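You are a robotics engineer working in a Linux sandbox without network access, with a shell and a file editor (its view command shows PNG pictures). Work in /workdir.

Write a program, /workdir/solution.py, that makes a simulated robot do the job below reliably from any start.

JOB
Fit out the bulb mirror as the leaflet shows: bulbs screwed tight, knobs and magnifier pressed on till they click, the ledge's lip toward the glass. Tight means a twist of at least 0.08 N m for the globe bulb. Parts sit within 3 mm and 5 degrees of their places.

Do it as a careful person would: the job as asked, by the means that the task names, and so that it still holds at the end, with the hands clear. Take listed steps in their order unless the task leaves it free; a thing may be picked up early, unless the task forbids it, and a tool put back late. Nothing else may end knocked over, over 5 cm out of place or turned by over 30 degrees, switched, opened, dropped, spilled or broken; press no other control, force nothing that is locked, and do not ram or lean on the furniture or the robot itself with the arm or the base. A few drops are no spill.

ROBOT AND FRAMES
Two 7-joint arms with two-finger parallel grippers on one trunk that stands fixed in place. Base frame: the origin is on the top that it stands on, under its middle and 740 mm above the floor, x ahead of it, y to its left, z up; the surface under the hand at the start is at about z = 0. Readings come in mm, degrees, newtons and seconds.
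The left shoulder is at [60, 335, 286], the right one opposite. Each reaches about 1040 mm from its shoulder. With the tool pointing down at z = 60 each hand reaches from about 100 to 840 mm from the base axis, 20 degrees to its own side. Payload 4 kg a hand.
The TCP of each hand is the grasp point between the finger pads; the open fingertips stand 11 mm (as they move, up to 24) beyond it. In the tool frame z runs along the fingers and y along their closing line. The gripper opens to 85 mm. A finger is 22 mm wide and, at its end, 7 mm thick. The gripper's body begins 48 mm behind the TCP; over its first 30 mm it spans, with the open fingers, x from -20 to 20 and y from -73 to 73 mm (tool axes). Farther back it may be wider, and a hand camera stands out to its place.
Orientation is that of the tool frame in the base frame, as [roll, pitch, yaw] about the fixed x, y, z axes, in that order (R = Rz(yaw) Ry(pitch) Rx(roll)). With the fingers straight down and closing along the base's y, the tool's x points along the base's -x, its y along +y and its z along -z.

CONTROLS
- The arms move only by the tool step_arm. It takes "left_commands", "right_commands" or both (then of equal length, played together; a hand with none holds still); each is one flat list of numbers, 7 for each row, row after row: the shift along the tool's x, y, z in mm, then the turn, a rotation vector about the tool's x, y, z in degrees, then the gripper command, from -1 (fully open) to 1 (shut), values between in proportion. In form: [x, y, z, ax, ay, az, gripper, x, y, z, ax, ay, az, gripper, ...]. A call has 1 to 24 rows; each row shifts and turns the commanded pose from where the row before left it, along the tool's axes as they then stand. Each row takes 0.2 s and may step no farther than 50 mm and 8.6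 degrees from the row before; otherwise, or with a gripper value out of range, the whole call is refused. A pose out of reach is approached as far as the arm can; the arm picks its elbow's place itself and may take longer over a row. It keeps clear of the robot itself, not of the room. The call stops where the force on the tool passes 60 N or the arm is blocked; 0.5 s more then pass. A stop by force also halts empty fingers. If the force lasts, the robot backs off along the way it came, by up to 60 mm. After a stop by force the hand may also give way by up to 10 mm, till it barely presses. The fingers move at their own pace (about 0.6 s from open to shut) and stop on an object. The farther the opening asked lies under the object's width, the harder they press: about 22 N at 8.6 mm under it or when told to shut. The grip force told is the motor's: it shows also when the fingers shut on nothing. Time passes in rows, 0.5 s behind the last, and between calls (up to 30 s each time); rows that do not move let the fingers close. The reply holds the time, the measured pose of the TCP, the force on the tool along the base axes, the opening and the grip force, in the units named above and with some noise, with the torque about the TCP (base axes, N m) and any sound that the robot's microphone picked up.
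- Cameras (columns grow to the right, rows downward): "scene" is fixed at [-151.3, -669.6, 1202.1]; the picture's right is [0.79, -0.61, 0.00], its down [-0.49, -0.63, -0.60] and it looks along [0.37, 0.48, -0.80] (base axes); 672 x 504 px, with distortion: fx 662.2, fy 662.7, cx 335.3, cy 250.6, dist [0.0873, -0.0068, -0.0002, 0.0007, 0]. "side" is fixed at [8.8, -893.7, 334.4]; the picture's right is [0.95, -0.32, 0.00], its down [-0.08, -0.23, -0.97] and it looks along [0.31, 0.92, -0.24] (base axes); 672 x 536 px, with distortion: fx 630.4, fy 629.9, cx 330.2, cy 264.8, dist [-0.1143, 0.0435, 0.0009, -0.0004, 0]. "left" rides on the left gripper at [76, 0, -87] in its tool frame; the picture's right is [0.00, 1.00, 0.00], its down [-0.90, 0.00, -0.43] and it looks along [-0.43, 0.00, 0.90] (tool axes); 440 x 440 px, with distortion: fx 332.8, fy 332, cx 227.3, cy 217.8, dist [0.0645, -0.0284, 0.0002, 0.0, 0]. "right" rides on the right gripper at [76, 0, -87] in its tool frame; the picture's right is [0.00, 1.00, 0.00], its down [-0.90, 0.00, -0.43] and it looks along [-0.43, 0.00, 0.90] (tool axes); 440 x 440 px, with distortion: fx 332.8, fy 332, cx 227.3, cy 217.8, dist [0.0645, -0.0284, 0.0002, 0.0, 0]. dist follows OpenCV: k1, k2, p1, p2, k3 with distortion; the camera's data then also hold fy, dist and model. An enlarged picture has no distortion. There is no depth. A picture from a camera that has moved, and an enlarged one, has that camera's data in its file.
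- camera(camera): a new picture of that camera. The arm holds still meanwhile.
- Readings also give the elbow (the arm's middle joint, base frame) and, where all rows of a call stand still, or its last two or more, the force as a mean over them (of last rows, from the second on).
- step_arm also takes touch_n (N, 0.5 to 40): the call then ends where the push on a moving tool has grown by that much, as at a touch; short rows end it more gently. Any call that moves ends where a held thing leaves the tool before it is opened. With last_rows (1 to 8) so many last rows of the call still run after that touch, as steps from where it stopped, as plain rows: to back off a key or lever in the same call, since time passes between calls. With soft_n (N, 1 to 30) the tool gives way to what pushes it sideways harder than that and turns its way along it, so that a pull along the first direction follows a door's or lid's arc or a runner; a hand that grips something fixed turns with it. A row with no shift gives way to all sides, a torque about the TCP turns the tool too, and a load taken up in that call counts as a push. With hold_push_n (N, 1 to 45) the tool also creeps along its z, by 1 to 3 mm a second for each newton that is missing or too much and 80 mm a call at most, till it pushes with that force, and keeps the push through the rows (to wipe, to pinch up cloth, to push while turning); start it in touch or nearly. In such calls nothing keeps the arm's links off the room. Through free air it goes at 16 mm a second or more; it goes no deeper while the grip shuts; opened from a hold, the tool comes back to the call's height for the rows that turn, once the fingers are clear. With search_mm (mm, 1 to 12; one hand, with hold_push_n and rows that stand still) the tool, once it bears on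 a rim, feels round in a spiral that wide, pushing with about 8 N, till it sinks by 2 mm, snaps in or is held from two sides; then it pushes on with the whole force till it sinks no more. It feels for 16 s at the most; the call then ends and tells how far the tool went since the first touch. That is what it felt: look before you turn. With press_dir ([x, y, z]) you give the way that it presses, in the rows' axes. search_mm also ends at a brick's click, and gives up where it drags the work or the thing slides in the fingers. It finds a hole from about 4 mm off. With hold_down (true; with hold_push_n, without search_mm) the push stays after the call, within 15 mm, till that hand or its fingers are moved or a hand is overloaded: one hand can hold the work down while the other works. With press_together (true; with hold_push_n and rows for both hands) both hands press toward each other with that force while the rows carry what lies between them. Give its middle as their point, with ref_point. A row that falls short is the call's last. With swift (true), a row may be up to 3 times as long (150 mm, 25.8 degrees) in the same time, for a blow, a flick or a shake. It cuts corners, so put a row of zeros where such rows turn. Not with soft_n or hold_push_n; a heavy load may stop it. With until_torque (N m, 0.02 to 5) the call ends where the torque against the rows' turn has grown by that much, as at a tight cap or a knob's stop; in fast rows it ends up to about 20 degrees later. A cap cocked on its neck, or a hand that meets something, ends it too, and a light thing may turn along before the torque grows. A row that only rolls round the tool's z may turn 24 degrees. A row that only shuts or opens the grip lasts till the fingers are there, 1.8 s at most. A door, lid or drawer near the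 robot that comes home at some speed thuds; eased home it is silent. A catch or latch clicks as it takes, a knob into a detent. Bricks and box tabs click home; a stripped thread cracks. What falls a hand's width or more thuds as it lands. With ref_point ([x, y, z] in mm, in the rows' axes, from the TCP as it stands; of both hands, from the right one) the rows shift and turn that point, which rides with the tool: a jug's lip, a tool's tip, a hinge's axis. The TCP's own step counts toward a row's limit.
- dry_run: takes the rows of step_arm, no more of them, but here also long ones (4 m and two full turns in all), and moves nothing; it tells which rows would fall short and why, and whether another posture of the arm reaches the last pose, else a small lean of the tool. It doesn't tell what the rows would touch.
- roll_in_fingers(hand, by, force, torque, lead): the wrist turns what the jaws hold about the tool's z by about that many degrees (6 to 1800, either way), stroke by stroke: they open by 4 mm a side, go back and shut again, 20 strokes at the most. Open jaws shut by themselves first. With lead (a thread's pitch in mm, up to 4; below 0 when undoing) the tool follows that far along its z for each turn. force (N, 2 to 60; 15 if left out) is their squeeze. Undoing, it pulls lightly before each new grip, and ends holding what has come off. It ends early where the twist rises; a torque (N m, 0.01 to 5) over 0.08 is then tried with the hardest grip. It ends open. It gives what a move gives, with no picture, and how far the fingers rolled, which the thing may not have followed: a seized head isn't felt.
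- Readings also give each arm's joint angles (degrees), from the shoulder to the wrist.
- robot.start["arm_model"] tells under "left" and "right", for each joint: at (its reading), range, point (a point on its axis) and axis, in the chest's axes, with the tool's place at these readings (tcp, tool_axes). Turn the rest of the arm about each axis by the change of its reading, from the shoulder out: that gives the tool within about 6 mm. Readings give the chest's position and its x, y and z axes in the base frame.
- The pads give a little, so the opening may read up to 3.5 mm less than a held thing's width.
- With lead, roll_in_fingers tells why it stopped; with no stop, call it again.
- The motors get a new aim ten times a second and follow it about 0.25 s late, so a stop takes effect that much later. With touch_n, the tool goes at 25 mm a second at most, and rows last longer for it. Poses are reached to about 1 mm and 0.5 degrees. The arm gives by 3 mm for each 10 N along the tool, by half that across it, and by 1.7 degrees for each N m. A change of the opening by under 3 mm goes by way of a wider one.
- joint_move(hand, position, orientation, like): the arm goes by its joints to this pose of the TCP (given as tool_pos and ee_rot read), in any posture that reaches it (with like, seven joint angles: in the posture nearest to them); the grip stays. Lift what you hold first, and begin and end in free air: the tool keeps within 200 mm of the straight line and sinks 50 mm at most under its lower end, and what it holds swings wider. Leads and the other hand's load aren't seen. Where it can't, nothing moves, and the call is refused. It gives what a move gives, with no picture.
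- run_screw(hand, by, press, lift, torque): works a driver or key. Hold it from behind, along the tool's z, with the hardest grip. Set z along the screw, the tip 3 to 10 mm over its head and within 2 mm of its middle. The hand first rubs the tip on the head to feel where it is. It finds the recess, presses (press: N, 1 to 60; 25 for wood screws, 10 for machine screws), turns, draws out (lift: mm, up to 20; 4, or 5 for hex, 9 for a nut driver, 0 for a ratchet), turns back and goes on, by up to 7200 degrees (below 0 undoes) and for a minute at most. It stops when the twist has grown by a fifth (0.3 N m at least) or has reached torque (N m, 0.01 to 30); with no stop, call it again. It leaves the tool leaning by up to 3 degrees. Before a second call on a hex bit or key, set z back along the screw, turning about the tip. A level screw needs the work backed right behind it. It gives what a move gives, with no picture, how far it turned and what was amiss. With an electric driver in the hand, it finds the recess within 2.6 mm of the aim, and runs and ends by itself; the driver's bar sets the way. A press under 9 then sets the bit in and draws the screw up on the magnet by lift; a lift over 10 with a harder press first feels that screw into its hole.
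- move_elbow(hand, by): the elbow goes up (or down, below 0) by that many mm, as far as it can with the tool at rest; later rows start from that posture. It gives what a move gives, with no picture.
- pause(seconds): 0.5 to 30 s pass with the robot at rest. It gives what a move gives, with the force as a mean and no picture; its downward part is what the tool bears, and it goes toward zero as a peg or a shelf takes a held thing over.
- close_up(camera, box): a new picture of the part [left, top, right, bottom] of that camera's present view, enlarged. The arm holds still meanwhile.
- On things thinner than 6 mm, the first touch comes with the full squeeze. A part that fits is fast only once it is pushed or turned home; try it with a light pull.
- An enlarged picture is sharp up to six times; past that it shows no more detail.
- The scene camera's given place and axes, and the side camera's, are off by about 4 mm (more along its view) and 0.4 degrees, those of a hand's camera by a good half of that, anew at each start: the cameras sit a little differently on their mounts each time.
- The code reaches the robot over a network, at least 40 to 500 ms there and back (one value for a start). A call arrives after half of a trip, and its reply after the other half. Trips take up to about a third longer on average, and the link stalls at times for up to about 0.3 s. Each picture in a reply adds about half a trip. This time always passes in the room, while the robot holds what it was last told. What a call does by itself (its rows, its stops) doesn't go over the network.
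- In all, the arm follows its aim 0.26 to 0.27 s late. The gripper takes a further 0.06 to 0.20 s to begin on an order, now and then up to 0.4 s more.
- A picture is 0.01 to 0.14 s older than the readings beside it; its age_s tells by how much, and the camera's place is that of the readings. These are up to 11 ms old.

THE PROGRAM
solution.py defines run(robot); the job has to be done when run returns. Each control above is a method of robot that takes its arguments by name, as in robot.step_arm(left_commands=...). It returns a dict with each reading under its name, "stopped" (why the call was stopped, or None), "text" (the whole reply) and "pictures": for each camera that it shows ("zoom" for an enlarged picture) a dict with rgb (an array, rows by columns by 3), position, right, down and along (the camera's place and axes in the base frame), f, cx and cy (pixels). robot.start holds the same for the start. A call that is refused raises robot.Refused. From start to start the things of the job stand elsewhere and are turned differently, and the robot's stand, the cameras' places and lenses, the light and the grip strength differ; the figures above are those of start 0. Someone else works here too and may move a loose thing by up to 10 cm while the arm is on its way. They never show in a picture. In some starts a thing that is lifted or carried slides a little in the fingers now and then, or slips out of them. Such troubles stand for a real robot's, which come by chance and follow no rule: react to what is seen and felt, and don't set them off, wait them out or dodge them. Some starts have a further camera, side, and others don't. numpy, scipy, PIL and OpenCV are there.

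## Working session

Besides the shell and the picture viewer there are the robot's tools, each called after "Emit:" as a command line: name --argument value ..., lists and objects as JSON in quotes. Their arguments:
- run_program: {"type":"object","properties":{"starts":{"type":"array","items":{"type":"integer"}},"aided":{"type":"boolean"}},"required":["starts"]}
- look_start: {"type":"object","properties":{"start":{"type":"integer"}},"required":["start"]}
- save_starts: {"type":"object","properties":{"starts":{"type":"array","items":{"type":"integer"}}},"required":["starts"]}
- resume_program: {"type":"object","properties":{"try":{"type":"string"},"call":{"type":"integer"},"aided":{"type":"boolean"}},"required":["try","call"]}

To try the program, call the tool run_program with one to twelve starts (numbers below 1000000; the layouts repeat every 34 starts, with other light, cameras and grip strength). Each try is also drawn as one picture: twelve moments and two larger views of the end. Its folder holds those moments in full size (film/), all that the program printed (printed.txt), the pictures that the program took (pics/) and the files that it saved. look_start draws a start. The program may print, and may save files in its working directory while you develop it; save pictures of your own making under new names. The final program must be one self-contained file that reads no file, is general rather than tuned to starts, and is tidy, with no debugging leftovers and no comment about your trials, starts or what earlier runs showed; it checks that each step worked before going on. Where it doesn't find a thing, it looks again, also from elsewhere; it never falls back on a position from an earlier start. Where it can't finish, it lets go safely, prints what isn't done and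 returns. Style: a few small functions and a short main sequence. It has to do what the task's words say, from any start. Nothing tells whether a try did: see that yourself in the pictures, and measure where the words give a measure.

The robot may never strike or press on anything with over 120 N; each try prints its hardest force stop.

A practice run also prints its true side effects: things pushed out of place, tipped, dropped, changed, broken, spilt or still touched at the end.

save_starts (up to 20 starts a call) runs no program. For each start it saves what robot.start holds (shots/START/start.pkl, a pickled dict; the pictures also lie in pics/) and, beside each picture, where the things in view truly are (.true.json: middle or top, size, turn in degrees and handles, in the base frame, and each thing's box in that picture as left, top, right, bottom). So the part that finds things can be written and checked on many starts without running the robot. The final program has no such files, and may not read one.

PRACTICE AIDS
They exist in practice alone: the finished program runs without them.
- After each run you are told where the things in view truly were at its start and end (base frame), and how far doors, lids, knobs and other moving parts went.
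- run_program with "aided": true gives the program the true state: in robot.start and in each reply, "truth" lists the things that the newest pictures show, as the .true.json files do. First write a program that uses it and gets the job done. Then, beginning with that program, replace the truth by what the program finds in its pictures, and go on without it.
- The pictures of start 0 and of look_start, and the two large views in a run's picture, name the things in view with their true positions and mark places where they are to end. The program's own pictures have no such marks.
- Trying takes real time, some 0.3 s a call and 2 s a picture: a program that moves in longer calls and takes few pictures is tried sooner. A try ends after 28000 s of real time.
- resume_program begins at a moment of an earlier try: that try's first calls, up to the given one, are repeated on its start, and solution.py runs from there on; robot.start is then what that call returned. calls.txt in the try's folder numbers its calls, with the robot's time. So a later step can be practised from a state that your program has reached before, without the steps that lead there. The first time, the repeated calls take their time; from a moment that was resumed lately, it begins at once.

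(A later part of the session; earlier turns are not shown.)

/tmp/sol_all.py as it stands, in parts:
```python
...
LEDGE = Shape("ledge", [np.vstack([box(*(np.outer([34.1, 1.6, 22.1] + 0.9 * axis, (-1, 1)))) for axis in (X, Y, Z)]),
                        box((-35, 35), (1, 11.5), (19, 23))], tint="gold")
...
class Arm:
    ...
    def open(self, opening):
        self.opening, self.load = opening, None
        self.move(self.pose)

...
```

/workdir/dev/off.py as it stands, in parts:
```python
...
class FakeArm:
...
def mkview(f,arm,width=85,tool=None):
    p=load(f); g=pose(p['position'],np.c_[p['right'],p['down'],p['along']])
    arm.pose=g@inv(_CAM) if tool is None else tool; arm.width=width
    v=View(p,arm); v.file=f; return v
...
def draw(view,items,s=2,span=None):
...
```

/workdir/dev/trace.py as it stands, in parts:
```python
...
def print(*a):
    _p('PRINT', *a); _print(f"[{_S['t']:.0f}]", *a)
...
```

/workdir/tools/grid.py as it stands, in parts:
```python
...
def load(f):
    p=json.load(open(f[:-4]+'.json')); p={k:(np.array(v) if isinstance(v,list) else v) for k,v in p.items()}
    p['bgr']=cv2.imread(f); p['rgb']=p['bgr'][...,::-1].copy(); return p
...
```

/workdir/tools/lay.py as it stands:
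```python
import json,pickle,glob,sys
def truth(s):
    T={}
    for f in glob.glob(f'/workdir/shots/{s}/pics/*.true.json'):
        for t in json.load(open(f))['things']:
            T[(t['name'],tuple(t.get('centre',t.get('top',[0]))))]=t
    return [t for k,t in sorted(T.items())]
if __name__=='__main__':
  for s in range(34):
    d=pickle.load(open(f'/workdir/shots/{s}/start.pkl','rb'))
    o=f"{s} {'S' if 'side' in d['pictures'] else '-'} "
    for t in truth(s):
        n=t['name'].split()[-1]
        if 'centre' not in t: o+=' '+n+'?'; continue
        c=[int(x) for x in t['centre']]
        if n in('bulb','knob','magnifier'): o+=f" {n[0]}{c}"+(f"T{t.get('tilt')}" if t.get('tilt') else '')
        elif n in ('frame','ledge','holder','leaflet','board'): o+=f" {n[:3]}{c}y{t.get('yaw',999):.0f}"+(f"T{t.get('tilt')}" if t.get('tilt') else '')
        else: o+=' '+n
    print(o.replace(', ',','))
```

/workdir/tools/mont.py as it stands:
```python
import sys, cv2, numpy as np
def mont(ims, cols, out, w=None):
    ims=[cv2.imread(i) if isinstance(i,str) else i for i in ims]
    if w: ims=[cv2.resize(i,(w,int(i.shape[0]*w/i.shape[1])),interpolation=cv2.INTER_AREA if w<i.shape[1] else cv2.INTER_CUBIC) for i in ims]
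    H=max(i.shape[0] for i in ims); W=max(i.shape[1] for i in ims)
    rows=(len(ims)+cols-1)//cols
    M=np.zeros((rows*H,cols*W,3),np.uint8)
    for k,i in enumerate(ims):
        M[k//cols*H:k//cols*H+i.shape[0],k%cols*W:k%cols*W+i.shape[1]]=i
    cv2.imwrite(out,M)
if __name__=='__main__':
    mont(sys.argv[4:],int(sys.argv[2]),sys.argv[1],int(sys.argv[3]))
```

```bash
cd /workdir; grep -v "^    #" runs/013_start31/log.txt | cut -c1-220 | head -150
```

```text
> survey t=20 #4 
< survey cpu 44.3 
  mount left [-2.93,-0.67,1.69,-0.20,0.14,0.20]
  mount right [3.38,-4.47,0.13,-0.44,0.16,0.09]
  frame [363.1,-93.6,38.2]z[-0.00,-0.00,1.00] yaw -90.0
  work board [360.4,-94.4,6.2]z[0.00,0.00,1.00] yaw -0.5
  leaflet [546.3,-93.0,2.7]z[0.00,0.00,1.00] yaw -0.1
  bulb [435.9,306.5,55.6]z[0.00,-0.02,1.00] yaw 0.4
  bulb [505.8,252.6,55.6]z[-0.03,-0.02,1.00] yaw 0.4
  bulb [316.8,323.4,55.4]z[0.00,-0.00,1.00] yaw -0.2
  bulb [224.0,247.3,55.7]z[0.02,0.00,1.00] yaw -0.1
  magnifier [350.5,-471.0,12.6]z[-0.00,-0.18,0.98] yaw -0.9
  knob [529.2,-468.1,14.3]z[-0.94,-0.31,-0.14] yaw -71.8
  bulb [362.8,235.0,60.6]z[-0.04,-0.02,1.00] yaw -0.3
  knob [199.5,-290.9,12.9]z[-0.06,0.08,0.99] yaw 148.2
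  bulb [287.3,234.4,60.5]z[-0.21,0.45,-0.87] yaw 53.6
> fit_out t=134 #72 the ledge
< fit_out TROUBLE no ledge is to be seen that a hand can take
PRINT Looking again, as no ledge is to be seen that a hand can take.
> clear_hands t=134 #72 
> survey t=172 #76 
< survey cpu 47.4 
  mount left [-2.47,-0.99,1.96,-0.22,0.07,0.21]
  mount right [3.29,-5.01,0.13,-0.51,0.17,0.12]
  frame [363.1,-93.7,37.9]z[-0.00,-0.00,1.00] yaw -90.0
  work board [359.9,-93.7,5.7]z[0.00,0.00,1.00] yaw -0.6
  leaflet [546.5,-93.6,2.4]z[0.00,0.00,1.00] yaw -0.0
  bulb [435.8,306.3,55.5]z[-0.01,-0.02,1.00] yaw 0.2
  bulb [316.9,323.2,55.3]z[0.02,-0.30,0.95] yaw 0.1
  bulb [505.8,252.3,55.8]z[-0.03,-0.02,1.00] yaw 0.1
  bulb [224.1,247.2,55.6]z[0.02,0.00,1.00] yaw 0.3
  ledge [450.6,-492.5,6.6]z[-0.92,0.36,0.16] yaw -112.0
  bulb [286.8,235.0,59.8]z[0.49,-0.48,0.73] yaw 9.1
  magnifier [350.7,-471.2,13.4]z[0.01,-0.16,0.99] yaw -1.2
  knob [531.0,-468.8,14.7]z[0.10,-0.13,0.99] yaw -1.9
  knob [198.9,-290.9,11.9]z[0.15,0.09,0.98] yaw 149.9
  bulb [362.5,235.5,59.9]z[0.00,0.37,-0.93] yaw 10.0
> fit_out t=288 #144 the ledge
> inspect t=288 #144 [450.6,-492.5,6.6]z[-0.92,0.36,0.16]
< inspect cpu 3.8 ledge [450.1,-491.3,7.0]z[-0.93,0.37,0.02] T88.9 true [450.0, -493.0, 13.0] yaw -112.0 T90 err [0.2,1.7,-1.5]
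> plan t=340 #154 
< plan cpu 0.7 ['r 4.1 lean1 rel90 hand', 'r 4.1 lean1 rel90 hand']
> pick_up t=340 #154 
  agreement[pick_up] 0.60 ledge [450.1,-491.3,7.0]z[-0.93,0.37,0.02] T88.9 true [450.0, -493.0, 13.0] yaw -112.0 T90 err [0.2,1.7,-1.5]
> hand_over t=358 #164 
  fit[refit_load] ag=0.79 d=[-0.2,-2.3,0.2,0.4,-0.2,0.0] ledge [450.3,-490.9,64.9]z[-0.93,0.37,0.01] T89.4 true [450.0, -491.0, 73.0] yaw -112.0 T90 err [0.4,0.1,-3.6]
  fit[refit_load] ag=0.70 d=[-0.1,-2.0,-0.3,8.5,-0.0,0.0] ledge [387.8,-0.4,200.0]z[-0.52,0.61,0.59] T53.7 true [392.0, -6.0, 207.0] yaw -140.0 T46 err [-2.5,3.5,-3.4]
< hand_over TROUBLE the left hand did not arrive: out of reach
< fit_out TROUBLE the left hand did not arrive: out of reach
PRINT Looking again, as the left hand did not arrive: out of reach.
> clear_hands t=379 #173 
   ! joint_move joint_move was refused: it found no way there; nothing moved
PRINT While clearing the hands: joint_move was refused: it found no way there; nothing moved.
> set_down t=390 #179 
   ! joint_move joint_move was refused: it found no way there; nothing moved
< set_down TROUBLE joint_move was refused: it found no way there; nothing moved
PRINT While clearing the hands: joint_move was refused: it found no way there; nothing moved.
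> survey t=390 #180 
   ! joint_move joint_move was refused: it found no way there; nothing moved
< survey TROUBLE joint_move was refused: it found no way there; nothing moved
PRINT Looking again, as joint_move was refused: it found no way there; nothing moved.
> clear_hands t=433 #207 
   ! joint_move joint_move was refused: it found no way there; nothing moved
PRINT While clearing the hands: joint_move was refused: it found no way there; nothing moved.
> survey t=435 #210 
   ! joint_move joint_move was refused: it found no way there; nothing moved
< survey TROUBLE joint_move was refused: it found no way there; nothing moved
PRINT Looking again, as joint_move was refused: it found no way there; nothing moved.
> clear_hands t=470 #235 
   ! joint_move joint_move was refused: it found no way there; nothing moved
PRINT While clearing the hands: joint_move was refused: it found no way there; nothing moved.
> survey t=473 #238 
< survey cpu 48.9 
  mount left [-3.13,-1.52,2.11,-0.26,0.13,0.20]
  mount right [3.09,-4.76,0.29,-0.46,0.18,0.10]
  frame [363.1,-93.6,37.7]z[-0.00,-0.00,1.00] yaw -90.0
  work board [360.1,-94.0,5.5]z[0.00,0.00,1.00] yaw -0.6
  leaflet [546.8,-93.4,2.0]z[0.00,0.00,1.00] yaw -0.1
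  bulb [436.0,306.5,54.8]z[-0.01,-0.02,1.00] yaw -0.5
  bulb [317.1,323.3,54.6]z[0.03,-0.28,0.96] yaw 0.2
  bulb [506.0,252.5,55.3]z[-0.02,-0.02,1.00] yaw 0.2
  bulb [224.1,247.5,54.8]z[0.02,0.01,1.00] yaw -0.0
  ledge [148.5,-380.9,-0.7]z[-0.63,-0.77,-0.11] yaw -39.3
  magnifier [350.4,-471.3,12.1]z[0.00,-0.18,0.98] yaw -1.3
  knob [531.2,-470.3,13.5]z[0.12,-0.17,0.98] yaw 49.8
  bulb [362.5,235.0,59.9]z[-0.03,0.01,1.00] yaw -0.0
  bulb [287.5,234.6,59.5]z[-0.27,0.56,-0.79] yaw 47.6
  knob [198.9,-290.9,12.0]z[0.12,0.07,0.99] yaw -55.0
> fit_out t=607 #310 the ledge
> inspect t=607 #310 [148.5,-380.9,-0.7]z[-0.63,-0.77,-0.11]
< inspect cpu 2.6 ledge [149.2,-381.5,5.7]z[-0.63,-0.76,0.15] T81.3 true [148.0, -383.0, 3.0] yaw 141.0 T78 err [0.8,1.0,-1.8]
> plan t=653 #319 
< plan cpu 0.2 []
< fit_out TROUBLE no ledge is to be seen that a hand can take
PRINT Looking again, as no ledge is to be seen that a hand can take.
> clear_hands t=653 #319 
> survey t=663 #324 
< survey cpu 41.6 
  mount left [-2.98,-0.71,1.89,-0.17,0.14,0.20]
  mount right [3.45,-4.65,-0.12,-0.48,0.13,0.11]
  frame [363.1,-93.7,38.1]z[-0.00,-0.00,1.00] yaw -90.0
  work board [359.4,-94.1,6.0]z[0.00,0.00,1.00] yaw -0.7
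  leaflet [546.6,-93.4,2.4]z[0.00,0.00,1.00] yaw -0.1
  bulb [436.1,306.2,55.7]z[-0.00,-0.02,1.00] yaw -0.4
  magnifier [350.0,-472.8,21.9]z[-0.02,0.31,-0.95] yaw -0.8
  bulb [506.0,252.5,55.4]z[-0.02,-0.01,1.00] yaw -0.5
  bulb [224.2,247.1,56.3]z[0.14,-0.25,0.96] yaw 1.3
  bulb [317.3,323.0,55.8]z[0.02,-0.00,1.00] yaw -0.1
  ledge [149.7,-380.7,0.9]z[-0.64,-0.76,-0.11] yaw -40.2
  knob [529.3,-468.6,14.4]z[0.94,0.34,0.09] yaw 109.5
  bulb [288.9,234.2,62.7]z[-0.34,0.45,-0.82] yaw 67.5
  knob [198.9,-291.3,11.4]z[0.09,0.10,0.99] yaw 149.7
  bulb [362.7,235.1,59.2]z[-0.00,0.32,-0.95] yaw -3.9
> fit_out t=797 #401 the ledge
> inspect t=797 #401 [149.7,-380.7,0.9]z[-0.64,-0.76,-0.11]
< inspect cpu 2.7 ledge [149.0,-381.5,5.4]z[-0.63,-0.76,0.16] T81.0 true [148.0, -383.0, 3.0] yaw 141.0 T78 err [0.5,0.9,-2.0]
> plan t=842 #410 
< plan cpu 0.2 []
< fit_out TROUBLE no ledge is to be seen that a hand can take
PRINT Looking again, as no ledge is to be seen that a hand can take.
> clear_hands t=842 #410 
> survey t=852 #415 
< survey cpu 56.6 
  mount left [-2.53,-1.00,2.12,-0.20,0.05,0.23]
  mount right [2.98,-5.23,0.42,-0.51,0.20,0.15]
  frame [363.0,-93.7,37.7]z[-0.00,-0.00,1.00] yaw -90.0
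  work board [359.5,-94.1,5.3]z[0.00,0.00,1.00] yaw -0.7
  leaflet [546.4,-93.8,2.2]z[0.00,0.00,1.00] yaw 0.0
  bulb [435.9,306.2,55.5]z[-0.00,-0.01,1.00] yaw 0.1
  bulb [506.1,252.4,55.7]z[-0.03,-0.02,1.00] yaw 0.3
  bulb [317.0,323.2,55.1]z[-0.01,-0.01,1.00] yaw 0.2
  bulb [224.5,247.4,55.9]z[0.14,-0.29,0.95] yaw 0.8
  ledge [148.7,-380.4,-0.2]z[-0.63,-0.78,-0.08] yaw -38.9
  bulb [287.1,235.6,59.6]z[0.24,-0.45,0.86] yaw 2.9
  magnifier [350.4,-471.7,12.1]z[0.04,-0.15,0.99] yaw 0.0
  knob [529.0,-467.5,15.4]z[-0.91,-0.41,-0.09] yaw -65.9
  knob [198.9,-291.0,11.1]z[0.16,0.12,0.98] yaw 147.0
  bulb [362.8,235.9,58.7]z[0.00,0.34,-0.94] yaw -4.0
> fit_out t=994 #492 the ledge
> inspect t=994 #492 [148.7,-380.4,-0.2]z[-0.63,-0.78,-0.08]
< inspect cpu 3.1 ledge [148.6,-381.5,4.3]z[-0.63,-0.76,0.16] T80.7 true [148.0, -383.0, 3.0] yaw 141.0 T78 err [0.1,0.9,-3.1]
> plan t=1040 #501 
< plan cpu 0.2 []
< fit_out TROUBLE no ledge is to be seen that a hand can take
PRINT Looking again, as no ledge is to be seen that a hand can take.
> clear_hands t=1040 #501 
> survey t=1052 #506 
< survey cpu 34.7 
  mount left [-2.87,-0.49,2.11,-0.13,0.09,0.22]
  mount right [3.39,-4.98,0.31,-0.48,0.14,0.13]
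```

```bash
cd /workdir; grep -n "#15[4-9] \|#16[0-9] \|#17[0-9] \|#18[0-9] \|#19[0-9] \|#20[0-9] " runs/013_start31/log.txt | cut -c1-330; ls runs/013_start31 runs/013_start31/film
```

```text
149:    #154 340.3 r close  p=[421.2,-542.9,162.7] r=[-179.8,14.9,-120.0] F=[0.1,-0.4,-0.4] w=84.8 J=[-24,27,24,104,-30,59,-56] 
151:> plan t=340 #154 
153:> pick_up t=340 #154 
154:    #156 348.4 r step_20  p=[438.8,-487.2,94.6] r=[-179.6,1.3,-21.6] F=[-0.1,-0.5,-0.6] w=84.8 J=[-19,31,5,110,-5,41,6] 
155:    #157 348.4 r close  p=[438.8,-487.2,94.6] r=[-179.6,1.3,-21.6] F=[-0.1,-0.5,-0.6] w=84.8 J=[-19,31,5,110,-5,41,6] 
157:    #158 349.7 r step_1  p=[438.9,-486.8,95.1] r=[-179.6,1.2,-21.7] F=[0.1,0.1,-0.2] w=84.8 J=[-19,31,5,110,-5,41,6] 
158:    #159 350.6 r step_1  p=[437.8,-485.8,64.4] r=[-179.6,1.3,-21.7] F=[0.3,1.1,0.1] w=84.8 J=[-20,34,5,111,-5,36,6] 
159:    #160 353.0 r step_8 {'touch_n': 4} p=[438.2,-486.9,28.0] r=[-179.7,0.9,-21.7] F=[0.9,1.2,-0.9] w=84.8 J=[-20,39,4,113,-6,30,7] 
160:    #161 353.9 r step_1  p=[439.0,-487.4,24.6] r=[-179.6,1.2,-21.7] F=[0.8,-0.7,0.0] w=84.8 J=[-20,39,4,112,-6,30,7] 
161:    #162 354.9 r step_1  p=[438.6,-487.0,24.8] r=[-179.6,1.2,-21.7] F=[0.3,-0.7,0.2] w=84.8 J=[-20,39,4,112,-6,30,7] 
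162:    #163 356.5 r step_1  p=[437.9,-486.5,25.1] r=[179.9,1.2,-21.7] F=[-1.0,-0.5,0.0] w=70.0 J=[-19,39,5,112,-6,30,6] 
163:    #164 358.1 r step_4  p=[438.3,-486.3,85.3] r=[179.9,1.1,-21.6] F=[-0.3,-0.3,-0.9] w=70.0 J=[-18,32,6,110,-4,39,5] 
164:> hand_over t=358 #164 
165:    #165 358.1 r close  p=[438.3,-486.3,85.3] r=[179.9,1.1,-21.6] F=[-0.3,-0.3,-0.9] w=70.0 J=[-18,32,6,110,-4,39,5] 
167:    #166 359.8 l step_1  p=[289.2,528.7,300.3] r=[-180.0,-0.3,35.2] F=[0.4,0.3,0.6] w=29.8 J=[-58,1,-17,107,0,72,6] 
168:    #168 365.2 r step_20  p=[391.3,-5.1,225.1] r=[-179.8,45.4,-49.4] F=[-0.2,0.6,-0.5] w=70.0 J=[13,36,-8,90,-39,76,-53] 
169:    #170 371.5 l step_24  p=[345.5,116.9,314.7] r=[-138.9,-5.7,-127.4] F=[0.1,-0.2,-0.3] w=29.8 J=[-3,-19,-20,133,-45,33,139] 
170:    #171 372.8 l step_3  p=[320.7,82.9,314.1] r=[-134.8,0.0,-139.9] F=[0.6,0.0,0.2] w=29.8 J=[8,-19,-17,137,-53,28,155] 
171:    #172 372.8 r close  p=[391.5,-5.4,225.2] r=[-179.8,45.4,-49.4] F=[-0.1,-0.2,-0.2] w=70.0 J=[13,36,-8,90,-39,76,-52] 
173:    #173 379.2 l step_3  p=[339.0,59.6,274.7] r=[-130.0,0.1,-139.7] F=[-0.4,-0.2,-0.3] w=29.8 J=[37,-8,2,145,63,-12,37] ['left hand out of reach,approached as far as the arm can: row 2 (row 2: joint 4 at its end (1 is at the shoulder); short by 7.0 mm and 1.0 degrees)']
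177:> clear_hands t=379 #173 
178:    #174 380.1 l step_1  p=[339.1,59.6,275.0] r=[-130.0,0.1,-139.8] F=[0.2,-0.3,-0.2] w=29.8 J=[37,-8,2,145,63,-12,37] 
179:    #176 387.2 l step_24  p=[366.4,506.9,296.1] r=[-179.6,-5.9,13.1] F=[-0.3,-0.2,-0.4] w=29.8 J=[43,20,98,107,155,-72,-132] 
180:    #177 388.9 l step_5  p=[290.7,530.2,300.8] r=[179.8,0.1,34.9] F=[-0.3,-0.6,-0.1] w=29.8 J=[38,23,107,108,158,-79,-141] 
183:    #179 390.1 r step_1  p=[391.5,-5.4,225.1] r=[-179.8,45.4,-49.4] F=[-0.1,0.0,0.0] w=70.0 J=[13,36,-8,90,-39,76,-53] 
184:> set_down t=390 #179 
188:> survey t=390 #180 
189:    #181 392.6 l step_1  p=[290.9,530.1,300.7] r=[179.8,0.1,34.8] F=[-0.5,0.4,-0.3] w=85.1 J=[38,23,107,108,158,-79,-141] 
190:    #183 397.5 r step_18  p=[291.0,-528.3,299.6] r=[-179.9,0.1,-35.0] F=[-0.1,-0.2,-0.4] w=70.0 J=[-26,0,15,108,-0,72,6] 
191:    #185 403.7 l step_24  p=[237.5,340.7,393.8] r=[179.7,0.1,-85.0] F=[-0.6,-0.2,-0.7] w=85.1 J=[112,28,152,106,168,-99,-54] 
192:    #186 404.9 l step_2  p=[232.3,335.3,400.0] r=[-179.7,0.4,-89.7] F=[0.4,0.3,0.4] w=85.1 J=[114,29,154,106,168,-100,-49] 
193:    #187 404.9 l close  p=[232.3,335.3,400.0] r=[-179.7,0.4,-89.7] F=[0.4,0.3,0.4] w=85.1 J=[114,29,154,106,168,-100,-49] 
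194:    #189 409.1 l step_10  p=[452.3,335.9,399.3] r=[179.8,-0.1,-90.0] F=[-0.7,-1.1,0.1] w=85.1 J=[51,20,77,79,160,-96,-67] 
195:    #190 409.1 l close  p=[452.3,335.9,399.3] r=[179.8,-0.1,-90.0] F=[-0.7,-1.1,0.1] w=85.1 J=[51,20,77,79,160,-96,-67] 
196:    #192 412.8 l step_10  p=[451.5,174.8,400.9] r=[179.9,-0.1,-90.0] F=[-0.1,0.9,-0.1] w=85.1 J=[67,26,76,74,155,-99,-87] 
197:    #193 412.8 l close  p=[451.5,174.8,400.9] r=[179.9,-0.1,-90.0] F=[-0.1,0.9,-0.1] w=85.1 J=[67,26,76,74,155,-99,-87] 
198:    #195 416.5 l step_10  p=[231.5,176.7,399.1] r=[-180.0,-0.2,-90.0] F=[0.3,0.8,-0.3] w=85.1 J=[135,29,138,101,160,-101,-88] 
199:    #196 416.5 l close  p=[231.5,176.7,399.1] r=[-180.0,-0.2,-90.0] F=[0.3,0.8,-0.3] w=85.1 J=[135,29,138,101,160,-101,-88] 
200:    #198 420.1 l step_10  p=[232.9,16.1,400.7] r=[179.9,0.2,-90.0] F=[0.2,-0.5,0.1] w=85.1 J=[121,35,110,84,146,-106,-107] 
201:    #199 420.1 l close  p=[232.9,16.1,400.7] r=[179.9,0.2,-90.0] F=[0.2,-0.5,0.1] w=85.1 J=[121,35,110,84,146,-106,-107] 
202:    #201 423.8 l step_10  p=[451.6,15.3,400.8] r=[-179.9,0.1,-90.0] F=[-0.6,0.4,0.4] w=85.1 J=[71,40,80,55,138,-110,-101] 
203:    #202 423.8 l close  p=[451.6,15.3,400.8] r=[-179.9,0.1,-90.0] F=[-0.6,0.4,0.4] w=85.1 J=[71,40,80,55,138,-110,-101] 
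204:    #203 425.2 r step_1  p=[291.3,-528.1,299.4] r=[-179.9,0.1,-35.0] F=[-0.6,0.8,0.2] w=85.1 J=[-26,0,15,108,-0,72,6] ['heard: thud']
205:    #205 431.4 l step_24  p=[308.1,520.1,302.6] r=[179.9,0.0,29.8] F=[0.3,1.1,-0.6] w=85.1 J=[31,37,114,107,146,-90,-122] 
206:    #206 432.6 l step_2  p=[290.4,528.9,300.0] r=[-179.9,0.1,34.9] F=[-0.7,0.2,0.3] w=85.1 J=[29,38,115,109,147,-90,-123] 
210:> clear_hands t=433 #207 
211:    #208 433.8 l step_1  p=[290.7,528.8,300.0] r=[-179.9,0.2,34.9] F=[-0.2,-0.1,-0.9] w=85.1 J=[29,38,115,109,147,-90,-124] 
runs/013_start31:
calls.txt
film
film.png
log.txt
pics
printed.txt
solution.py
trace.pkl

runs/013_start31/film:
00_0s.png
01_61s.png
02_99s.png
03_195s.png
04_338s.png
05_472s.png
06_747s.png
07_974s.png
08_1214s.png
09_1492s.png
10_1742s.png
11_2038s.png
```

```bash
cd /workdir; grep -v "^    #" runs/013_start11/log.txt | grep -v "^  bulb\|^  knob\|^  magn\|^  work\|^  leafl\|^  mount" | cut -c1-200 | head -170
```

```text
> survey t=20 #4 
< survey cpu 45.3 
  frame [300.3,11.7,39.4]z[-0.00,-0.00,1.00] yaw 7.5
  ledge [337.1,-337.0,8.4]z[0.99,-0.14,-0.04] yaw 81.6
> fit_out t=125 #72 the ledge
> inspect t=125 #72 [337.1,-337.0,8.4]z[0.99,-0.14,-0.04]
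< inspect cpu 3.1 ledge [337.1,-337.0,8.2]z[0.99,-0.14,0.01] T89.7 true [336.0, -337.0, 13.0] yaw 82.0 T90 err [1.0,-0.0,-0.3]
> plan t=171 #81 
< plan cpu 0.8 ['r 3.9 lean0 rel90 hand', 'r 3.9 lean0 rel90 hand']
> pick_up t=171 #81 
  agreement[pick_up] 0.81 ledge [337.1,-337.0,8.2]z[0.99,-0.14,0.01] T89.7 true [336.0, -337.0, 13.0] yaw 82.0 T90 err [1.0,-0.0,-0.3]
> hand_over t=186 #90 
  fit[refit_load] ag=0.83 d=[-0.3,-0.5,-1.4,0.2,0.4,-0.2] ledge [335.7,-336.4,67.8]z[0.99,-0.13,0.00] T89.8 true [336.0, -336.0, 73.0] yaw 82.0 T90 err [-0.3,-0.4,-0.7]
  fit[refit_load] ag=0.70 d=[-0.3,-0.2,-1.1,0.1,0.1,-0.3] ledge [390.8,-2.5,200.0]z[-0.46,0.54,0.71] T45.2 true [392.0, -5.0, 205.0] yaw -140.0 T45 err [0.8,0.1,-1.8]
> place t=216 #105 
  fit[refit_load] ag=0.65 d=[-2.7,0.2,-4.4,0.2,3.0,-0.3] ledge [311.4,-97.0,93.3]z[0.05,0.01,1.00] T3.2 true [314.0, -91.0, 98.0] yaw 7.0 T1 err [-3.1,-1.6,-4.7]
  fit[refit_frame] ag=0.81 d=[-0.0,0.2,-0.2,0.0,-0.0,-0.0] frame [300.2,11.9,39.2]z[-0.00,-0.00,1.00] T0.0 true [300.0, 7.0, 29.0] yaw 8.0 T0 err [0.9,-0.1,-0.8]
> insert t=232 #113 [315.6,-91.5,78.1]z[0.05,0.00,-1.00]
< insert cpu 0.0 in=False off=[0.2,-0.4,7.6]
  fit[refit_load] ag=0.65 d=[-0.1,-0.1,-4.0,0.6,-0.6,-0.3] ledge [313.5,-92.9,94.2]z[-0.00,-0.01,1.00] T0.9 true [316.0, -87.0, 100.0] yaw 8.0 T5 err [-3.0,-1.4,-5.7]
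  fit[refit_frame] ag=0.78 d=[0.1,-0.2,-0.1,-0.0,-0.0,0.0] frame [300.4,11.7,39.1]z[-0.00,-0.00,1.00] T0.0 true [300.0, 7.0, 29.0] yaw 8.0 T0 err [1.0,-0.3,-0.9]
> insert t=242 #122 [316.3,-91.1,82.0]z[0.04,-0.01,-1.00]
< insert cpu 0.0 in=False off=[-0.8,-2.1,7.0]
  fit[refit_load] ag=0.66 d=[-0.3,-0.0,-0.9,0.3,-2.1,0.0] ledge [315.8,-96.5,95.9]z[-0.03,-0.01,1.00] T1.9 true [320.0, -90.0, 103.0] yaw 8.0 T7 err [-4.8,-2.1,-7.1]
  fit[refit_frame] ag=0.80 d=[0.1,0.0,-0.1,0.0,0.0,-0.1] frame [300.5,11.7,39.0]z[-0.00,-0.00,1.00] T0.0 true [300.0, 7.0, 29.0] yaw 8.0 T0 err [1.1,-0.2,-1.0]
> insert t=254 #132 [317.9,-90.6,82.7]z[0.00,-0.02,-1.00]
< insert cpu 0.0 in=False off=[-2.0,-1.6,5.0]
  fit[refit_load] ag=0.63 d=[1.1,-0.0,0.5,0.0,-3.6,0.1] ledge [315.4,-96.6,97.2]z[-0.06,-0.01,1.00] T3.6 true [320.0, -91.0, 104.0] yaw 8.0 T8 err [-5.2,-1.1,-6.8]
  fit[refit_frame] ag=0.81 d=[-0.1,0.1,-0.1,0.0,-0.0,0.0] frame [300.4,11.8,38.9]z[-0.00,-0.00,1.00] T0.0 true [300.0, 7.0, 29.0] yaw 8.0 T0 err [1.1,-0.1,-1.1]
> insert t=265 #141 [319.0,-90.4,81.8]z[-0.06,-0.03,-1.00]
< insert cpu 0.0 in=False off=[-1.4,-0.9,6.0]
< place TROUBLE the ledge does not go in
< fit_out TROUBLE the ledge does not go in
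PRINT Looking again, as the ledge does not go in.
> clear_hands t=272 #145 
> set_down t=274 #147 
> survey t=292 #155 
< survey cpu 54.2 
  frame [300.3,11.6,39.2]z[-0.00,0.00,1.00] yaw 7.5
  ledge [295.6,-169.3,13.8]z[0.14,-0.95,-0.29] yaw -171.6
> fit_out t=415 #232 the ledge
> inspect t=415 #232 [295.6,-169.3,13.8]z[0.14,-0.95,-0.29]
< inspect cpu 2.3 ledge [295.5,-169.3,13.1]z[-0.15,0.96,0.22] T77.2 true [294.0, -168.0, 9.0] yaw 8.0 T78 err [1.4,-0.4,-0.3]
> plan t=461 #241 
< plan cpu 0.5 ['r 0.9 lean13 rel90 hand', 'r 1.0 lean13 rel90 hand']
> pick_up t=461 #241 
  agreement[pick_up] 0.85 ledge [295.5,-169.3,13.1]z[-0.15,0.96,0.22] T77.2 true [294.0, -168.0, 9.0] yaw 8.0 T78 err [1.4,-0.4,-0.3]
> hand_over t=474 #250 
  fit[refit_load] ag=0.82 d=[0.5,1.7,-0.2,-0.8,-0.3,-0.4] ledge [295.5,-169.8,70.0]z[-0.15,0.97,0.21] T77.9 true [295.0, -168.0, 67.0] yaw 8.0 T78 err [0.4,-0.8,-1.4]
  fit[refit_load] ag=0.76 d=[0.3,0.3,0.1,-0.1,-0.2,-0.2] ledge [390.0,-0.1,200.7]z[-0.00,0.71,0.71] T45.2 true [389.0, 2.0, 199.0] yaw 0.0 T45 err [1.0,1.1,-1.5]
> place t=492 #263 
  fit[refit_load] ag=0.66 d=[-3.1,0.1,-2.6,0.4,2.6,0.1] ledge [310.0,-95.1,93.8]z[0.05,-0.00,1.00] T2.8 true [311.0, -89.0, 97.0] yaw 8.0 T2 err [-1.6,-1.6,-3.2]
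  fit[refit_frame] ag=0.81 d=[-0.2,-0.5,-0.1,-0.0,-0.0,0.1] frame [300.2,11.1,39.2]z[-0.00,0.00,1.00] T0.0 true [300.0, 7.0, 29.0] yaw 8.0 T0 err [0.9,-0.9,-0.8]
> insert t=506 #271 [315.7,-91.9,76.5]z[0.05,-0.01,-1.00]
< insert cpu 0.0 in=False off=[-6.8,-2.0,9.2]
  fit[refit_load] ag=0.45 d=[0.8,-0.1,-0.2,0.1,-2.8,-0.5] ledge [317.3,-96.3,94.9]z[-0.04,-0.01,1.00] T2.6 true [321.0, -90.0, 94.0] yaw 8.0 T11 err [-4.3,-1.9,0.9]
  fit[refit_frame] ag=0.73 d=[0.0,-0.5,-0.1,0.0,0.0,0.1] frame [300.3,10.6,39.1]z[-0.00,0.00,1.00] T0.0 true [300.0, 7.0, 29.0] yaw 8.0 T0 err [0.9,-1.3,-0.9]
> insert t=524 #284 [316.5,-92.1,76.6]z[0.00,-0.02,-1.00]
< insert cpu 0.1 in=False off=[-1.2,2.1,7.4]
  fit[refit_load] ag=0.51 d=[0.8,0.0,-1.6,-0.1,-7.6,-0.2] ledge [315.3,-97.1,97.0]z[-0.14,-0.01,0.99] T7.8 true [319.0, -91.0, 99.0] yaw 9.0 T14 err [-4.3,-1.7,-2.0]
  fit[refit_frame] ag=0.80 d=[0.1,0.4,-0.1,0.0,0.0,-0.2] frame [300.4,11.0,39.0]z[-0.00,-0.00,1.00] T0.0 true [300.0, 7.0, 29.0] yaw 8.0 T0 err [1.0,-1.0,-1.0]
> insert t=560 #302 [319.5,-91.4,77.5]z[-0.13,-0.03,-0.99]
< insert cpu 0.0 in=False off=[-0.7,-1.4,10.2]
  fit[refit_load] ag=0.64 d=[0.4,-0.2,-3.4,0.9,-5.5,0.5] ledge [314.5,-95.8,92.1]z[-0.09,-0.03,1.00] T5.6 true [319.0, -89.0, 98.0] yaw 9.0 T9 err [-5.2,-2.3,-5.8]
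  fit[refit_frame] ag=0.80 d=[0.3,0.2,-0.1,0.0,-0.0,0.0] frame [300.7,11.2,38.9]z[-0.00,-0.00,1.00] T0.0 true [300.0, 7.0, 29.0] yaw 8.0 T0 err [1.3,-0.7,-1.1]
> insert t=572 #312 [322.7,-90.2,80.1]z[-0.22,-0.06,-0.97]
< insert cpu 0.0 in=False off=[-1.2,-1.3,8.3]
< place TROUBLE the ledge does not go in
< fit_out TROUBLE the ledge does not go in
PRINT Looking again, as the ledge does not go in.
> clear_hands t=579 #317 
> set_down t=584 #320 
> survey t=606 #330 
< survey cpu 41.5 
  frame [300.6,11.7,39.8]z[-0.00,-0.00,1.00] yaw 7.6
  ledge [296.6,-172.8,12.8]z[0.13,-0.96,-0.25] yaw -172.3
> fit_out t=743 #413 the ledge
> inspect t=743 #413 [296.6,-172.8,12.8]z[0.13,-0.96,-0.25]
< inspect cpu 3.5 ledge [296.6,-172.2,13.8]z[-0.14,0.97,0.22] T77.1 true [295.0, -171.0, 9.0] yaw 8.0 T78 err [1.5,-0.2,0.4]
> plan t=793 #424 
< plan cpu 0.8 ['r 0.4 lean3 rel80 hand', 'r 0.9 lean13 rel90 hand']
> pick_up t=793 #424 
  agreement[pick_up] 0.85 ledge [296.6,-172.2,13.8]z[-0.14,0.97,0.22] T77.1 true [295.0, -171.0, 9.0] yaw 8.0 T78 err [1.5,-0.2,0.4]
> hand_over t=809 #434 
  fit[refit_load] ag=0.82 d=[0.3,1.7,-1.2,-0.8,-0.4,-0.1] ledge [297.3,-174.2,72.3]z[-0.14,0.97,0.21] T77.9 true [296.0, -172.0, 69.0] yaw 8.0 T78 err [1.2,-1.2,-1.1]
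  fit[refit_load] ag=0.75 d=[0.4,0.4,-0.2,-0.0,-0.2,-0.4] ledge [391.2,-0.2,199.7]z[0.00,0.64,0.77] T39.8 true [390.0, 3.0, 199.0] yaw 0.0 T40 err [1.2,0.2,-2.1]
> place t=830 #448 
  fit[refit_load] ag=0.64 d=[-3.3,0.1,-2.0,0.5,3.0,-0.1] ledge [309.4,-94.9,97.1]z[0.05,0.00,1.00] T3.0 true [311.0, -89.0, 100.0] yaw 8.0 T2 err [-2.2,-1.4,-2.9]
  fit[refit_frame] ag=0.81 d=[-0.0,-0.2,-0.1,-0.0,-0.0,0.0] frame [300.6,11.6,39.7]z[-0.00,-0.00,1.00] T0.0 true [300.0, 7.0, 29.0] yaw 8.0 T0 err [1.3,-0.4,-0.3]
> insert t=844 #456 [316.1,-91.6,77.0]z[0.06,-0.00,-1.00]
< insert cpu 0.0 in=False off=[-1.5,-1.3,9.0]
  fit[refit_load] ag=0.65 d=[-0.6,-0.2,-1.7,0.6,-0.9,-0.2] ledge [313.2,-96.0,96.4]z[-0.01,-0.01,1.00] T1.0 true [316.0, -90.0, 102.0] yaw 8.0 T5 err [-3.4,-1.5,-5.5]
  fit[refit_frame] ag=0.79 d=[-0.3,-0.2,-0.0,0.0,0.0,0.1] frame [300.3,11.3,39.7]z[-0.00,-0.00,1.00] T0.0 true [300.0, 7.0, 29.0] yaw 8.0 T0 err [1.0,-0.6,-0.3]
> insert t=857 #468 [317.0,-91.2,78.5]z[0.05,-0.01,-1.00]
< insert cpu 0.0 in=False off=[-0.7,-1.3,7.0]
  fit[refit_load] ag=0.65 d=[-0.3,0.0,-0.4,0.1,-1.2,0.0] ledge [314.5,-97.9,97.7]z[-0.02,-0.01,1.00] T1.1 true [318.0, -91.0, 104.0] yaw 8.0 T6 err [-4.2,-2.4,-6.3]
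  fit[refit_frame] ag=0.80 d=[0.3,-0.1,-0.1,0.0,0.0,-0.0] frame [300.6,11.3,39.7]z[-0.00,-0.00,1.00] T0.1 true [300.0, 7.0, 29.0] yaw 8.0 T0 err [1.2,-0.6,-0.4]
> insert t=869 #478 [318.1,-91.1,78.8]z[0.02,-0.02,-1.00]
< insert cpu 0.0 in=False off=[-2.1,-0.7,5.5]
  fit[refit_load] ag=0.68 d=[1.5,-0.1,0.8,0.3,-4.0,0.0] ledge [316.2,-96.4,98.7]z[-0.06,-0.01,1.00] T3.6 true [320.0, -90.0, 104.0] yaw 8.0 T7 err [-4.4,-1.9,-5.3]
  fit[refit_frame] ag=0.81 d=[0.0,0.0,-0.1,0.0,0.0,-0.0] frame [300.6,11.3,39.6]z[-0.00,-0.00,1.00] T0.1 true [300.0, 7.0, 29.0] yaw 8.0 T0 err [1.3,-0.6,-0.5]
> insert t=882 #489 [318.7,-90.7,77.6]z[-0.04,-0.03,-1.00]
< insert cpu 0.0 in=False off=[-0.9,-1.8,7.3]
< place TROUBLE the ledge does not go in
< fit_out TROUBLE the ledge does not go in
PRINT Looking again, as the ledge does not go in.
> clear_hands t=888 #493 
> set_down t=891 #495 
> survey t=911 #504 
< survey cpu 41.8 
  frame [300.7,11.7,39.9]z[-0.00,-0.00,1.00] yaw 7.5
  ledge [294.5,-165.1,10.0]z[-0.15,0.99,0.01] yaw -171.5
> fit_out t=1047 #581 the ledge
> inspect t=1047 #581 [294.5,-165.1,10.0]z[-0.15,0.99,0.01]
< inspect cpu 1.9 ledge [295.2,-165.9,11.2]z[0.14,-0.99,-0.06] T93.6 true [294.0, -166.0, 9.0] yaw 8.0 T78 err [1.2,0.4,-2.3]
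> plan t=1092 #592 
< plan cpu 0.4 ['r 3.7 lean4 rel90 hand', 'l 4.1 lean4 rel90 hand']
> pick_up t=1092 #592 
  agreement[pick_up] 0.61 ledge [295.2,-165.9,11.2]z[0.14,-0.99,-0.06] T93.6 true [294.0, -166.0, 9.0] yaw 8.0 T78 err [1.2,0.4,-2.3]
> hand_over t=1108 #602 
  fit[refit_load] ag=0.72 d=[-0.1,-1.5,-2.5,1.8,-0.3,-0.1] ledge [295.6,-164.1,72.6]z[0.15,-0.99,-0.03] T91.8 true [296.0, -166.0, 69.0] yaw 8.0 T78 err [-0.4,2.0,-0.9]
  fit[refit_load] ag=0.67 d=[0.1,-0.9,0.3,-0.1,0.1,0.0] ledge [389.2,-1.1,200.2]z[0.00,0.71,0.71] T45.1 true [389.0, 4.0, 198.0] yaw 180.0 T125 err [0.2,-2.0,-1.0]
< hand_over TROUBLE the left hand missed the ledge
< fit_out TROUBLE the left hand missed the ledge
PRINT Looking again, as the left hand missed the ledge.
> clear_hands t=1132 #616 
> set_down t=1141 #621 
> survey t=1166 #631 
< survey cpu 52.4 
  frame [300.6,11.7,39.7]z[-0.00,0.00,1.00] yaw 7.6
  ledge [291.5,-223.9,12.5]z[0.03,0.96,0.26] yaw -1.2
> fit_out t=1299 #708 the ledge
> inspect t=1299 #708 [291.5,-223.9,12.5]z[0.03,0.96,0.26]
< inspect cpu 2.6 ledge [291.8,-222.9,12.9]z[0.02,0.97,0.23] T76.6 true [291.0, -221.0, 9.0] yaw -1.0 T78 err [0.8,-0.9,-0.4]
> plan t=1350 #719 
< plan cpu 0.7 ['r 0.6 lean3 rel80 hand', 'r 0.6 lean3 rel80 hand']
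> pick_up t=1350 #719 
  agreement[pick_up] 0.86 ledge [291.8,-222.9,12.9]z[0.02,0.97,0.23] T76.6 true [291.0, -221.0, 9.0] yaw -1.0 T78 err [0.8,-0.9,-0.4]
< pick_up TROUBLE the ledge slipped from the right hand
< fit_out TROUBLE the ledge slipped from the right hand
PRINT Looking again, as the ledge slipped from the right hand.
> clear_hands t=1366 #729 
> survey t=1378 #735 
< survey cpu 58.7 
  frame [300.6,11.7,39.5]z[-0.00,0.00,1.00] yaw 7.5
  ledge [288.7,-202.9,8.1]z[-0.20,0.98,0.02] yaw -168.5
> fit_out t=1514 #812 the ledge
> inspect t=1514 #812 [288.7,-202.9,8.1]z[-0.20,0.98,0.02]
< inspect cpu 2.9 ledge [289.3,-204.0,12.8]z[-0.20,0.95,0.23] T76.8 true [288.0, -202.0, 9.0] yaw 12.0 T78 err [1.1,-1.0,-0.6]
> plan t=1565 #823 
< plan cpu 0.7 ['r 0.5 lean3 rel80 hand', 'r 0.6 lean3 rel80 hand']
> pick_up t=1565 #823 
  agreement[pick_up] 0.86 ledge [289.3,-204.0,12.8]z[-0.20,0.95,0.23] T76.8 true [288.0, -202.0, 9.0] yaw 12.0 T78 err [1.1,-1.0,-0.6]
> hand_over t=1581 #833 
  fit[refit_load] ag=0.80 d=[0.4,1.4,-0.2,-1.2,-0.2,-0.4] ledge [289.1,-203.6,71.3]z[-0.20,0.96,0.21] T78.0 true [289.0, -202.0, 69.0] yaw 11.0 T78 err [-0.1,-0.7,-2.1]
  fit[refit_load] ag=0.76 d=[0.1,-0.1,-0.1,0.1,0.0,-0.2] ledge [391.3,-2.1,201.7]z[0.00,0.64,0.77] T39.8 true [391.0, 1.0, 201.0] yaw 0.0 T40 err [0.3,0.3,-2.2]
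> place t=1602 #847 
  fit[refit_load] ag=0.66 d=[-2.9,0.1,-2.0,0.3,2.4,-0.1] ledge [313.3,-97.4,95.8]z[0.04,-0.00,1.00] T2.1 true [314.0, -92.0, 99.0] yaw 8.0 T1 err [-1.3,-0.9,-3.2]
  fit[refit_frame] ag=0.82 d=[0.0,-0.0,-0.1,0.0,0.0,0.1] frame [300.6,11.7,39.4]z[-0.00,-0.00,1.00] T0.1 true [300.0, 7.0, 29.0] yaw 8.0 T0 err [1.3,-0.3,-0.6]
> insert t=1612 #854 [315.6,-91.4,76.8]z[0.04,-0.01,-1.00]
< insert cpu 0.0 in=False off=[-1.3,-1.6,9.5]
  fit[refit_load] ag=0.66 d=[-0.8,-0.0,-6.0,0.5,-0.6,-0.1] ledge [313.8,-96.6,89.3]z[-0.01,-0.01,1.00] T0.9 true [317.0, -91.0, 94.0] yaw 8.0 T5 err [-3.7,-1.2,-4.6]
  fit[refit_frame] ag=0.78 d=[-0.2,-0.3,-0.0,0.0,0.0,0.0] frame [300.4,11.4,39.4]z[-0.00,-0.00,1.00] T0.1 true [300.0, 7.0, 29.0] yaw 8.0 T0 err [1.1,-0.6,-0.6]
> insert t=1624 #864 [316.7,-91.2,82.7]z[0.03,-0.02,-1.00]
< insert cpu 0.0 in=False off=[-1.2,-1.6,7.4]
  fit[refit_load] ag=0.66 d=[-0.5,-0.1,-1.3,0.3,-1.1,-0.1] ledge [315.6,-97.1,96.5]z[-0.02,-0.01,1.00] T1.2 true [319.0, -91.0, 103.0] yaw 8.0 T6 err [-4.1,-1.6,-6.5]
  fit[refit_frame] ag=0.81 d=[0.2,0.4,-0.1,0.0,0.0,-0.1] frame [300.6,11.8,39.3]z[-0.00,-0.00,1.00] T0.1 true [300.0, 7.0, 29.0] yaw 8.0 T0 err [1.3,-0.2,-0.7]
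> insert t=1636 #875 [317.7,-90.4,83.8]z[0.02,-0.03,-1.00]
< insert cpu 0.0 in=False off=[-1.4,-1.1,5.6]
  fit[refit_load] ag=0.70 d=[0.9,-0.2,0.9,0.4,-3.2,0.0] ledge [314.7,-95.5,99.4]z[-0.05,-0.01,1.00] T3.2 true [319.0, -89.0, 106.0] yaw 8.0 T7 err [-4.9,-2.0,-6.5]
```

```bash
cd /workdir; cat > dev/t10.py <<'EOF'
exec(open('/workdir/dev/off.py').read())
import pickle
def fits(run): return pickle.load(open(f'/workdir/runs/{run}/trace.pkl','rb'))
def views_for(run,F):
    V=[]
    for n,tool,mount,side,width in F['views']:
        a=FakeArm(side); a.mount=mount
        V.append(mkview(f'/workdir/runs/{run}/pics/{n:03d}_zoom.png',a,width,tool))
    return V
if __name__=='__main__':
    ims=[]
    for run in ('013_start11','013_start4'):
        D=fits(run); k=0
        for F in D['fits']:
            if F['by']=='refit_load' and F['shape']=='ledge' and F['views'][0][4]<20:
                v=views_for(run,F)[0]
                print(run,F['n'],v.free.shape,v.f)
                if k==0:
                    ims+= [draw(v,[],2), draw(v,[(LEDGE,F['guess'])],2,4), draw(v,[(LEDGE,F['where'])],2,1)]
                k+=1
                if k>0: break
    rows=[np.hstack([cv2.resize(i,(620,620),interpolation=cv2.INTER_AREA) for i in ims[j:j+3]]) for j in range(0,len(ims),3)]
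    cv2.imwrite('v/a.png',np.vstack(rows))
EOF
python3 dev/t10.py
```

```text
Traceback (most recent call last):
  File "/workdir/dev/t10.py", line 16, in <module>
    v=views_for(run,F)[0]
      ~~~~~~~~~^^^^^^^
  File "/workdir/dev/t10.py", line 8, in views_for
    V.append(mkview(f'/workdir/runs/{run}/pics/{n:03d}_zoom.png',a,width,tool))
             ~~~~~~^^^^^^^^^^^^^^^^^^^^^^^^^^^^^^^^^^^^^^^^^^^^^^^^^^^^^^^^^^^
  File "<string>", line 15, in mkview
  File "/workdir/tools/grid.py", line 5, in load
    p=json.load(open(f[:-4]+'.json')); p={k:(np.array(v) if isinstance(v,list) else v) for k,v in p.items()}
                ~~~~^^^^^^^^^^^^^^^^
FileNotFoundError: [Errno 2] No such file or directory: '/workdir/runs/013_start11/pics/112_zoom.json'
```

View /workdir/v/a.png

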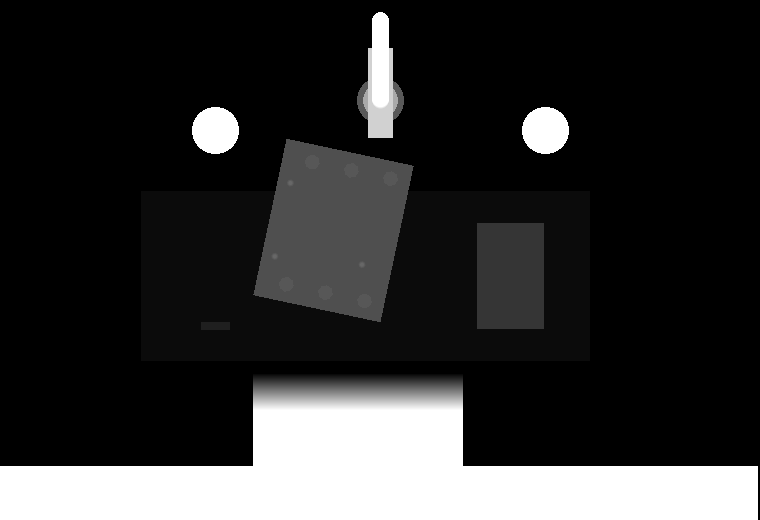

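```bash
cd /workdir; ls runs/013_start11/pics | head -80 | tr '\n' ' '; echo; ls runs/013_start11/pics | wc -l; ls runs/013_start4/pics | grep png | tr '\n' ' '; grep -n "close" runs/013_start11/log.txt | cut -c1-60 | sed -n 18,32p; sed -n 100,120p runs/013_start11/calls.txt | cut -c1-150
```

```text
000_left.json 000_left.png 000_right.json 000_right.png 000_scene.json 000_scene.png 000_side.json 000_side.png 012_zoom.json 012_zoom.png 015_zoom.json 015_zoom.png 019_zoom.json 019_zoom.png 022_zoom.json 022_zoom.png 026_zoom.json 026_zoom.png 029_zoom.json 029_zoom.png 039_zoom.json 039_zoom.png 042_zoom.json 042_zoom.png 046_zoom.json 046_zoom.png 049_zoom.json 049_zoom.png 053_zoom.json 053_zoom.png 056_zoom.json 056_zoom.png 063_zoom.json 063_zoom.png 068_zoom.json 068_zoom.png 072_zoom.json 072_zoom.png 079_zoom.json 079_zoom.png 084_zoom.json 084_zoom.png 088_zoom.json 088_zoom.png 096_zoom.json 096_zoom.png 099_zoom.json 099_zoom.png 1002_zoom.json 1002_zoom.png 1006_zoom.json 1006_zoom.png 1010_zoom.json 1010_zoom.png 1016_zoom.json 1016_zoom.png 1021_zoom.json 1021_zoom.png 1025_zoom.json 1025_zoom.png 1031_zoom.json 1031_zoom.png 1035_zoom.json 1035_zoom.png 1038_zoom.json 1038_zoom.png 103_zoom.json 103_zoom.png 1046_zoom.json 1046_zoom.png 1050_zoom.json 1050_zoom.png 1054_zoom.json 1054_zoom.png 1061_zoom.json 1061_zoom.png 1068_zoom.json 1068_zoom.png 1081_zoom.json 1081_zoom.png 
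682
000_left.png 000_right.png 000_scene.png 000_side.png 012_zoom.png 015_zoom.png 019_zoom.png 022_zoom.png 026_zoom.png 029_zoom.png 039_zoom.png 042_zoom.png 046_zoom.png 049_zoom.png 053_zoom.png 056_zoom.png 063_zoom.png 068_zoom.png 072_zoom.png 080_zoom.png 085_zoom.png 089_zoom.png 097_zoom.png 100_zoom.png 104_zoom.png 127_zoom.png 130_zoom.png 133_zoom.png 136_zoom.png 140_zoom.png 143_zoom.png 152_zoom.png 155_zoom.png 159_zoom.png 162_zoom.png 165_zoom.png 168_zoom.png 174_zoom.png 179_zoom.png 182_zoom.png 189_zoom.png 193_zoom.png 196_zoom.png 203_zoom.png 206_zoom.png 210_zoom.png 222_zoom.png 226_zoom.png 229_zoom.png 232_zoom.png 235_zoom.png 238_zoom.png 247_zoom.png 250_zoom.png 253_zoom.png 256_zoom.png 259_zoom.png 263_zoom.png 268_zoom.png 273_zoom.png 276_zoom.png 282_zoom.png 287_zoom.png 290_zoom.png 297_zoom.png 300_zoom.png 303_zoom.png 312_zoom.png 320_zoom.png 333_zoom.png 334_zoom.png 357_zoom.png 362_zoom.png 368_zoom.png 372_zoom.png 376_zoom.png 387_zoom.png 388_zoom.png 399_zoom.png 404_zoom.png 409_zoom.png 414_zoom.png 420_zoom.png 430_zoom.png 431_zoom.png 447_zoom.png 450_zoom.png 454_zoom.png 457_zoom.png 462_zoom.png 471_zoom.png 472_zoom.png 482_zoom.png 486_zoom.png 495_zoom.png 499_zoom.png 503_zoom.png 512_zoom.png 513_zoom.png 559_zoom.png 563_zoom.png 567_zoom.png 571_zoom.png 574_zoom.png 584_zoom.png 585_zoom.png 633_zoom.png 638_zoom.png 643_zoom.png 646_zoom.png 653_zoom.png 663_zoom.png 664_zoom.png 715_zoom.png 719_zoom.png 724_zoom.png 727_zoom.png 731_zoom.png 741_zoom.png 742_zoom.png 790_zoom.png 794_zoom.png 802_zoom.png 807_zoom.png 814_zoom.png 824_zoom.png 825_zoom.png 874_zoom.png 877_zoom.png 884_zoom.png 889_zoom.png 896_zoom.png 906_zoom.png 907_zoom.png 956_zoom.png 960_zoom.png 53:    #72 125.3 l close  p=[340.2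,-31.6,191.5] r=[179.9,14.
75:    #78 166.2 r close  p=[391.2,-306.7,164.3] r=[179.9,15
77:    #81 171.1 r close  p=[350.8,-394.9,163.8] r=[-179.9,1
83:    #84 178.8 r close  p=[349.7,-338.9,95.5] r=[-179.9,-0
92:    #91 186.3 r close  p=[350.0,-338.0,84.1] r=[179.6,-0.
99:    #99 202.1 r close  p=[390.8,-3.3,222.6] r=[-179.8,-45
112:    #112 231.6 l close  p=[314.4,-92.0,124.6] r=[179.5,0
114:    #113 231.6 l close  p=[314.4,-92.0,124.6] r=[179.5,0
124:    #121 242.4 l close  p=[315.1,-88.1,129.7] r=[179.8,-
126:    #122 242.4 l close  p=[315.1,-88.1,129.7] r=[179.8,-
137:    #131 254.0 l close  p=[317.9,-91.1,132.2] r=[178.9,-
139:    #132 254.0 l close  p=[317.9,-91.1,132.2] r=[178.9,-
149:    #140 265.1 l close  p=[317.6,-91.2,132.9] r=[179.0,0
151:    #141 265.1 l close  p=[317.6,-91.2,132.9] r=[179.0,0
176:    #160 299.7 l close  p=[214.6,373.0,399.8] r=[180.0,0
100 207.8 s step_arm
101 210.2 s step_arm
102 211.0 s step_arm
103 212.4 s step_arm
104 213.7 s step_arm
105 215.5 s step_arm
106 216.0 s dry_run
107 221.4 s step_arm
108 222.5 s step_arm
109 223.0 s dry_run
110 230.4 s step_arm
111 231.6 s step_arm
112 231.7 s close_up
113 231.9 s close_up
114 233.0 s step_arm
115 233.8 s step_arm
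116 235.4 s step_arm
117 237.2 s step_arm
118 238.8 s step_arm
119 239.4 s dry_run
120 242.4 s step_arm
```

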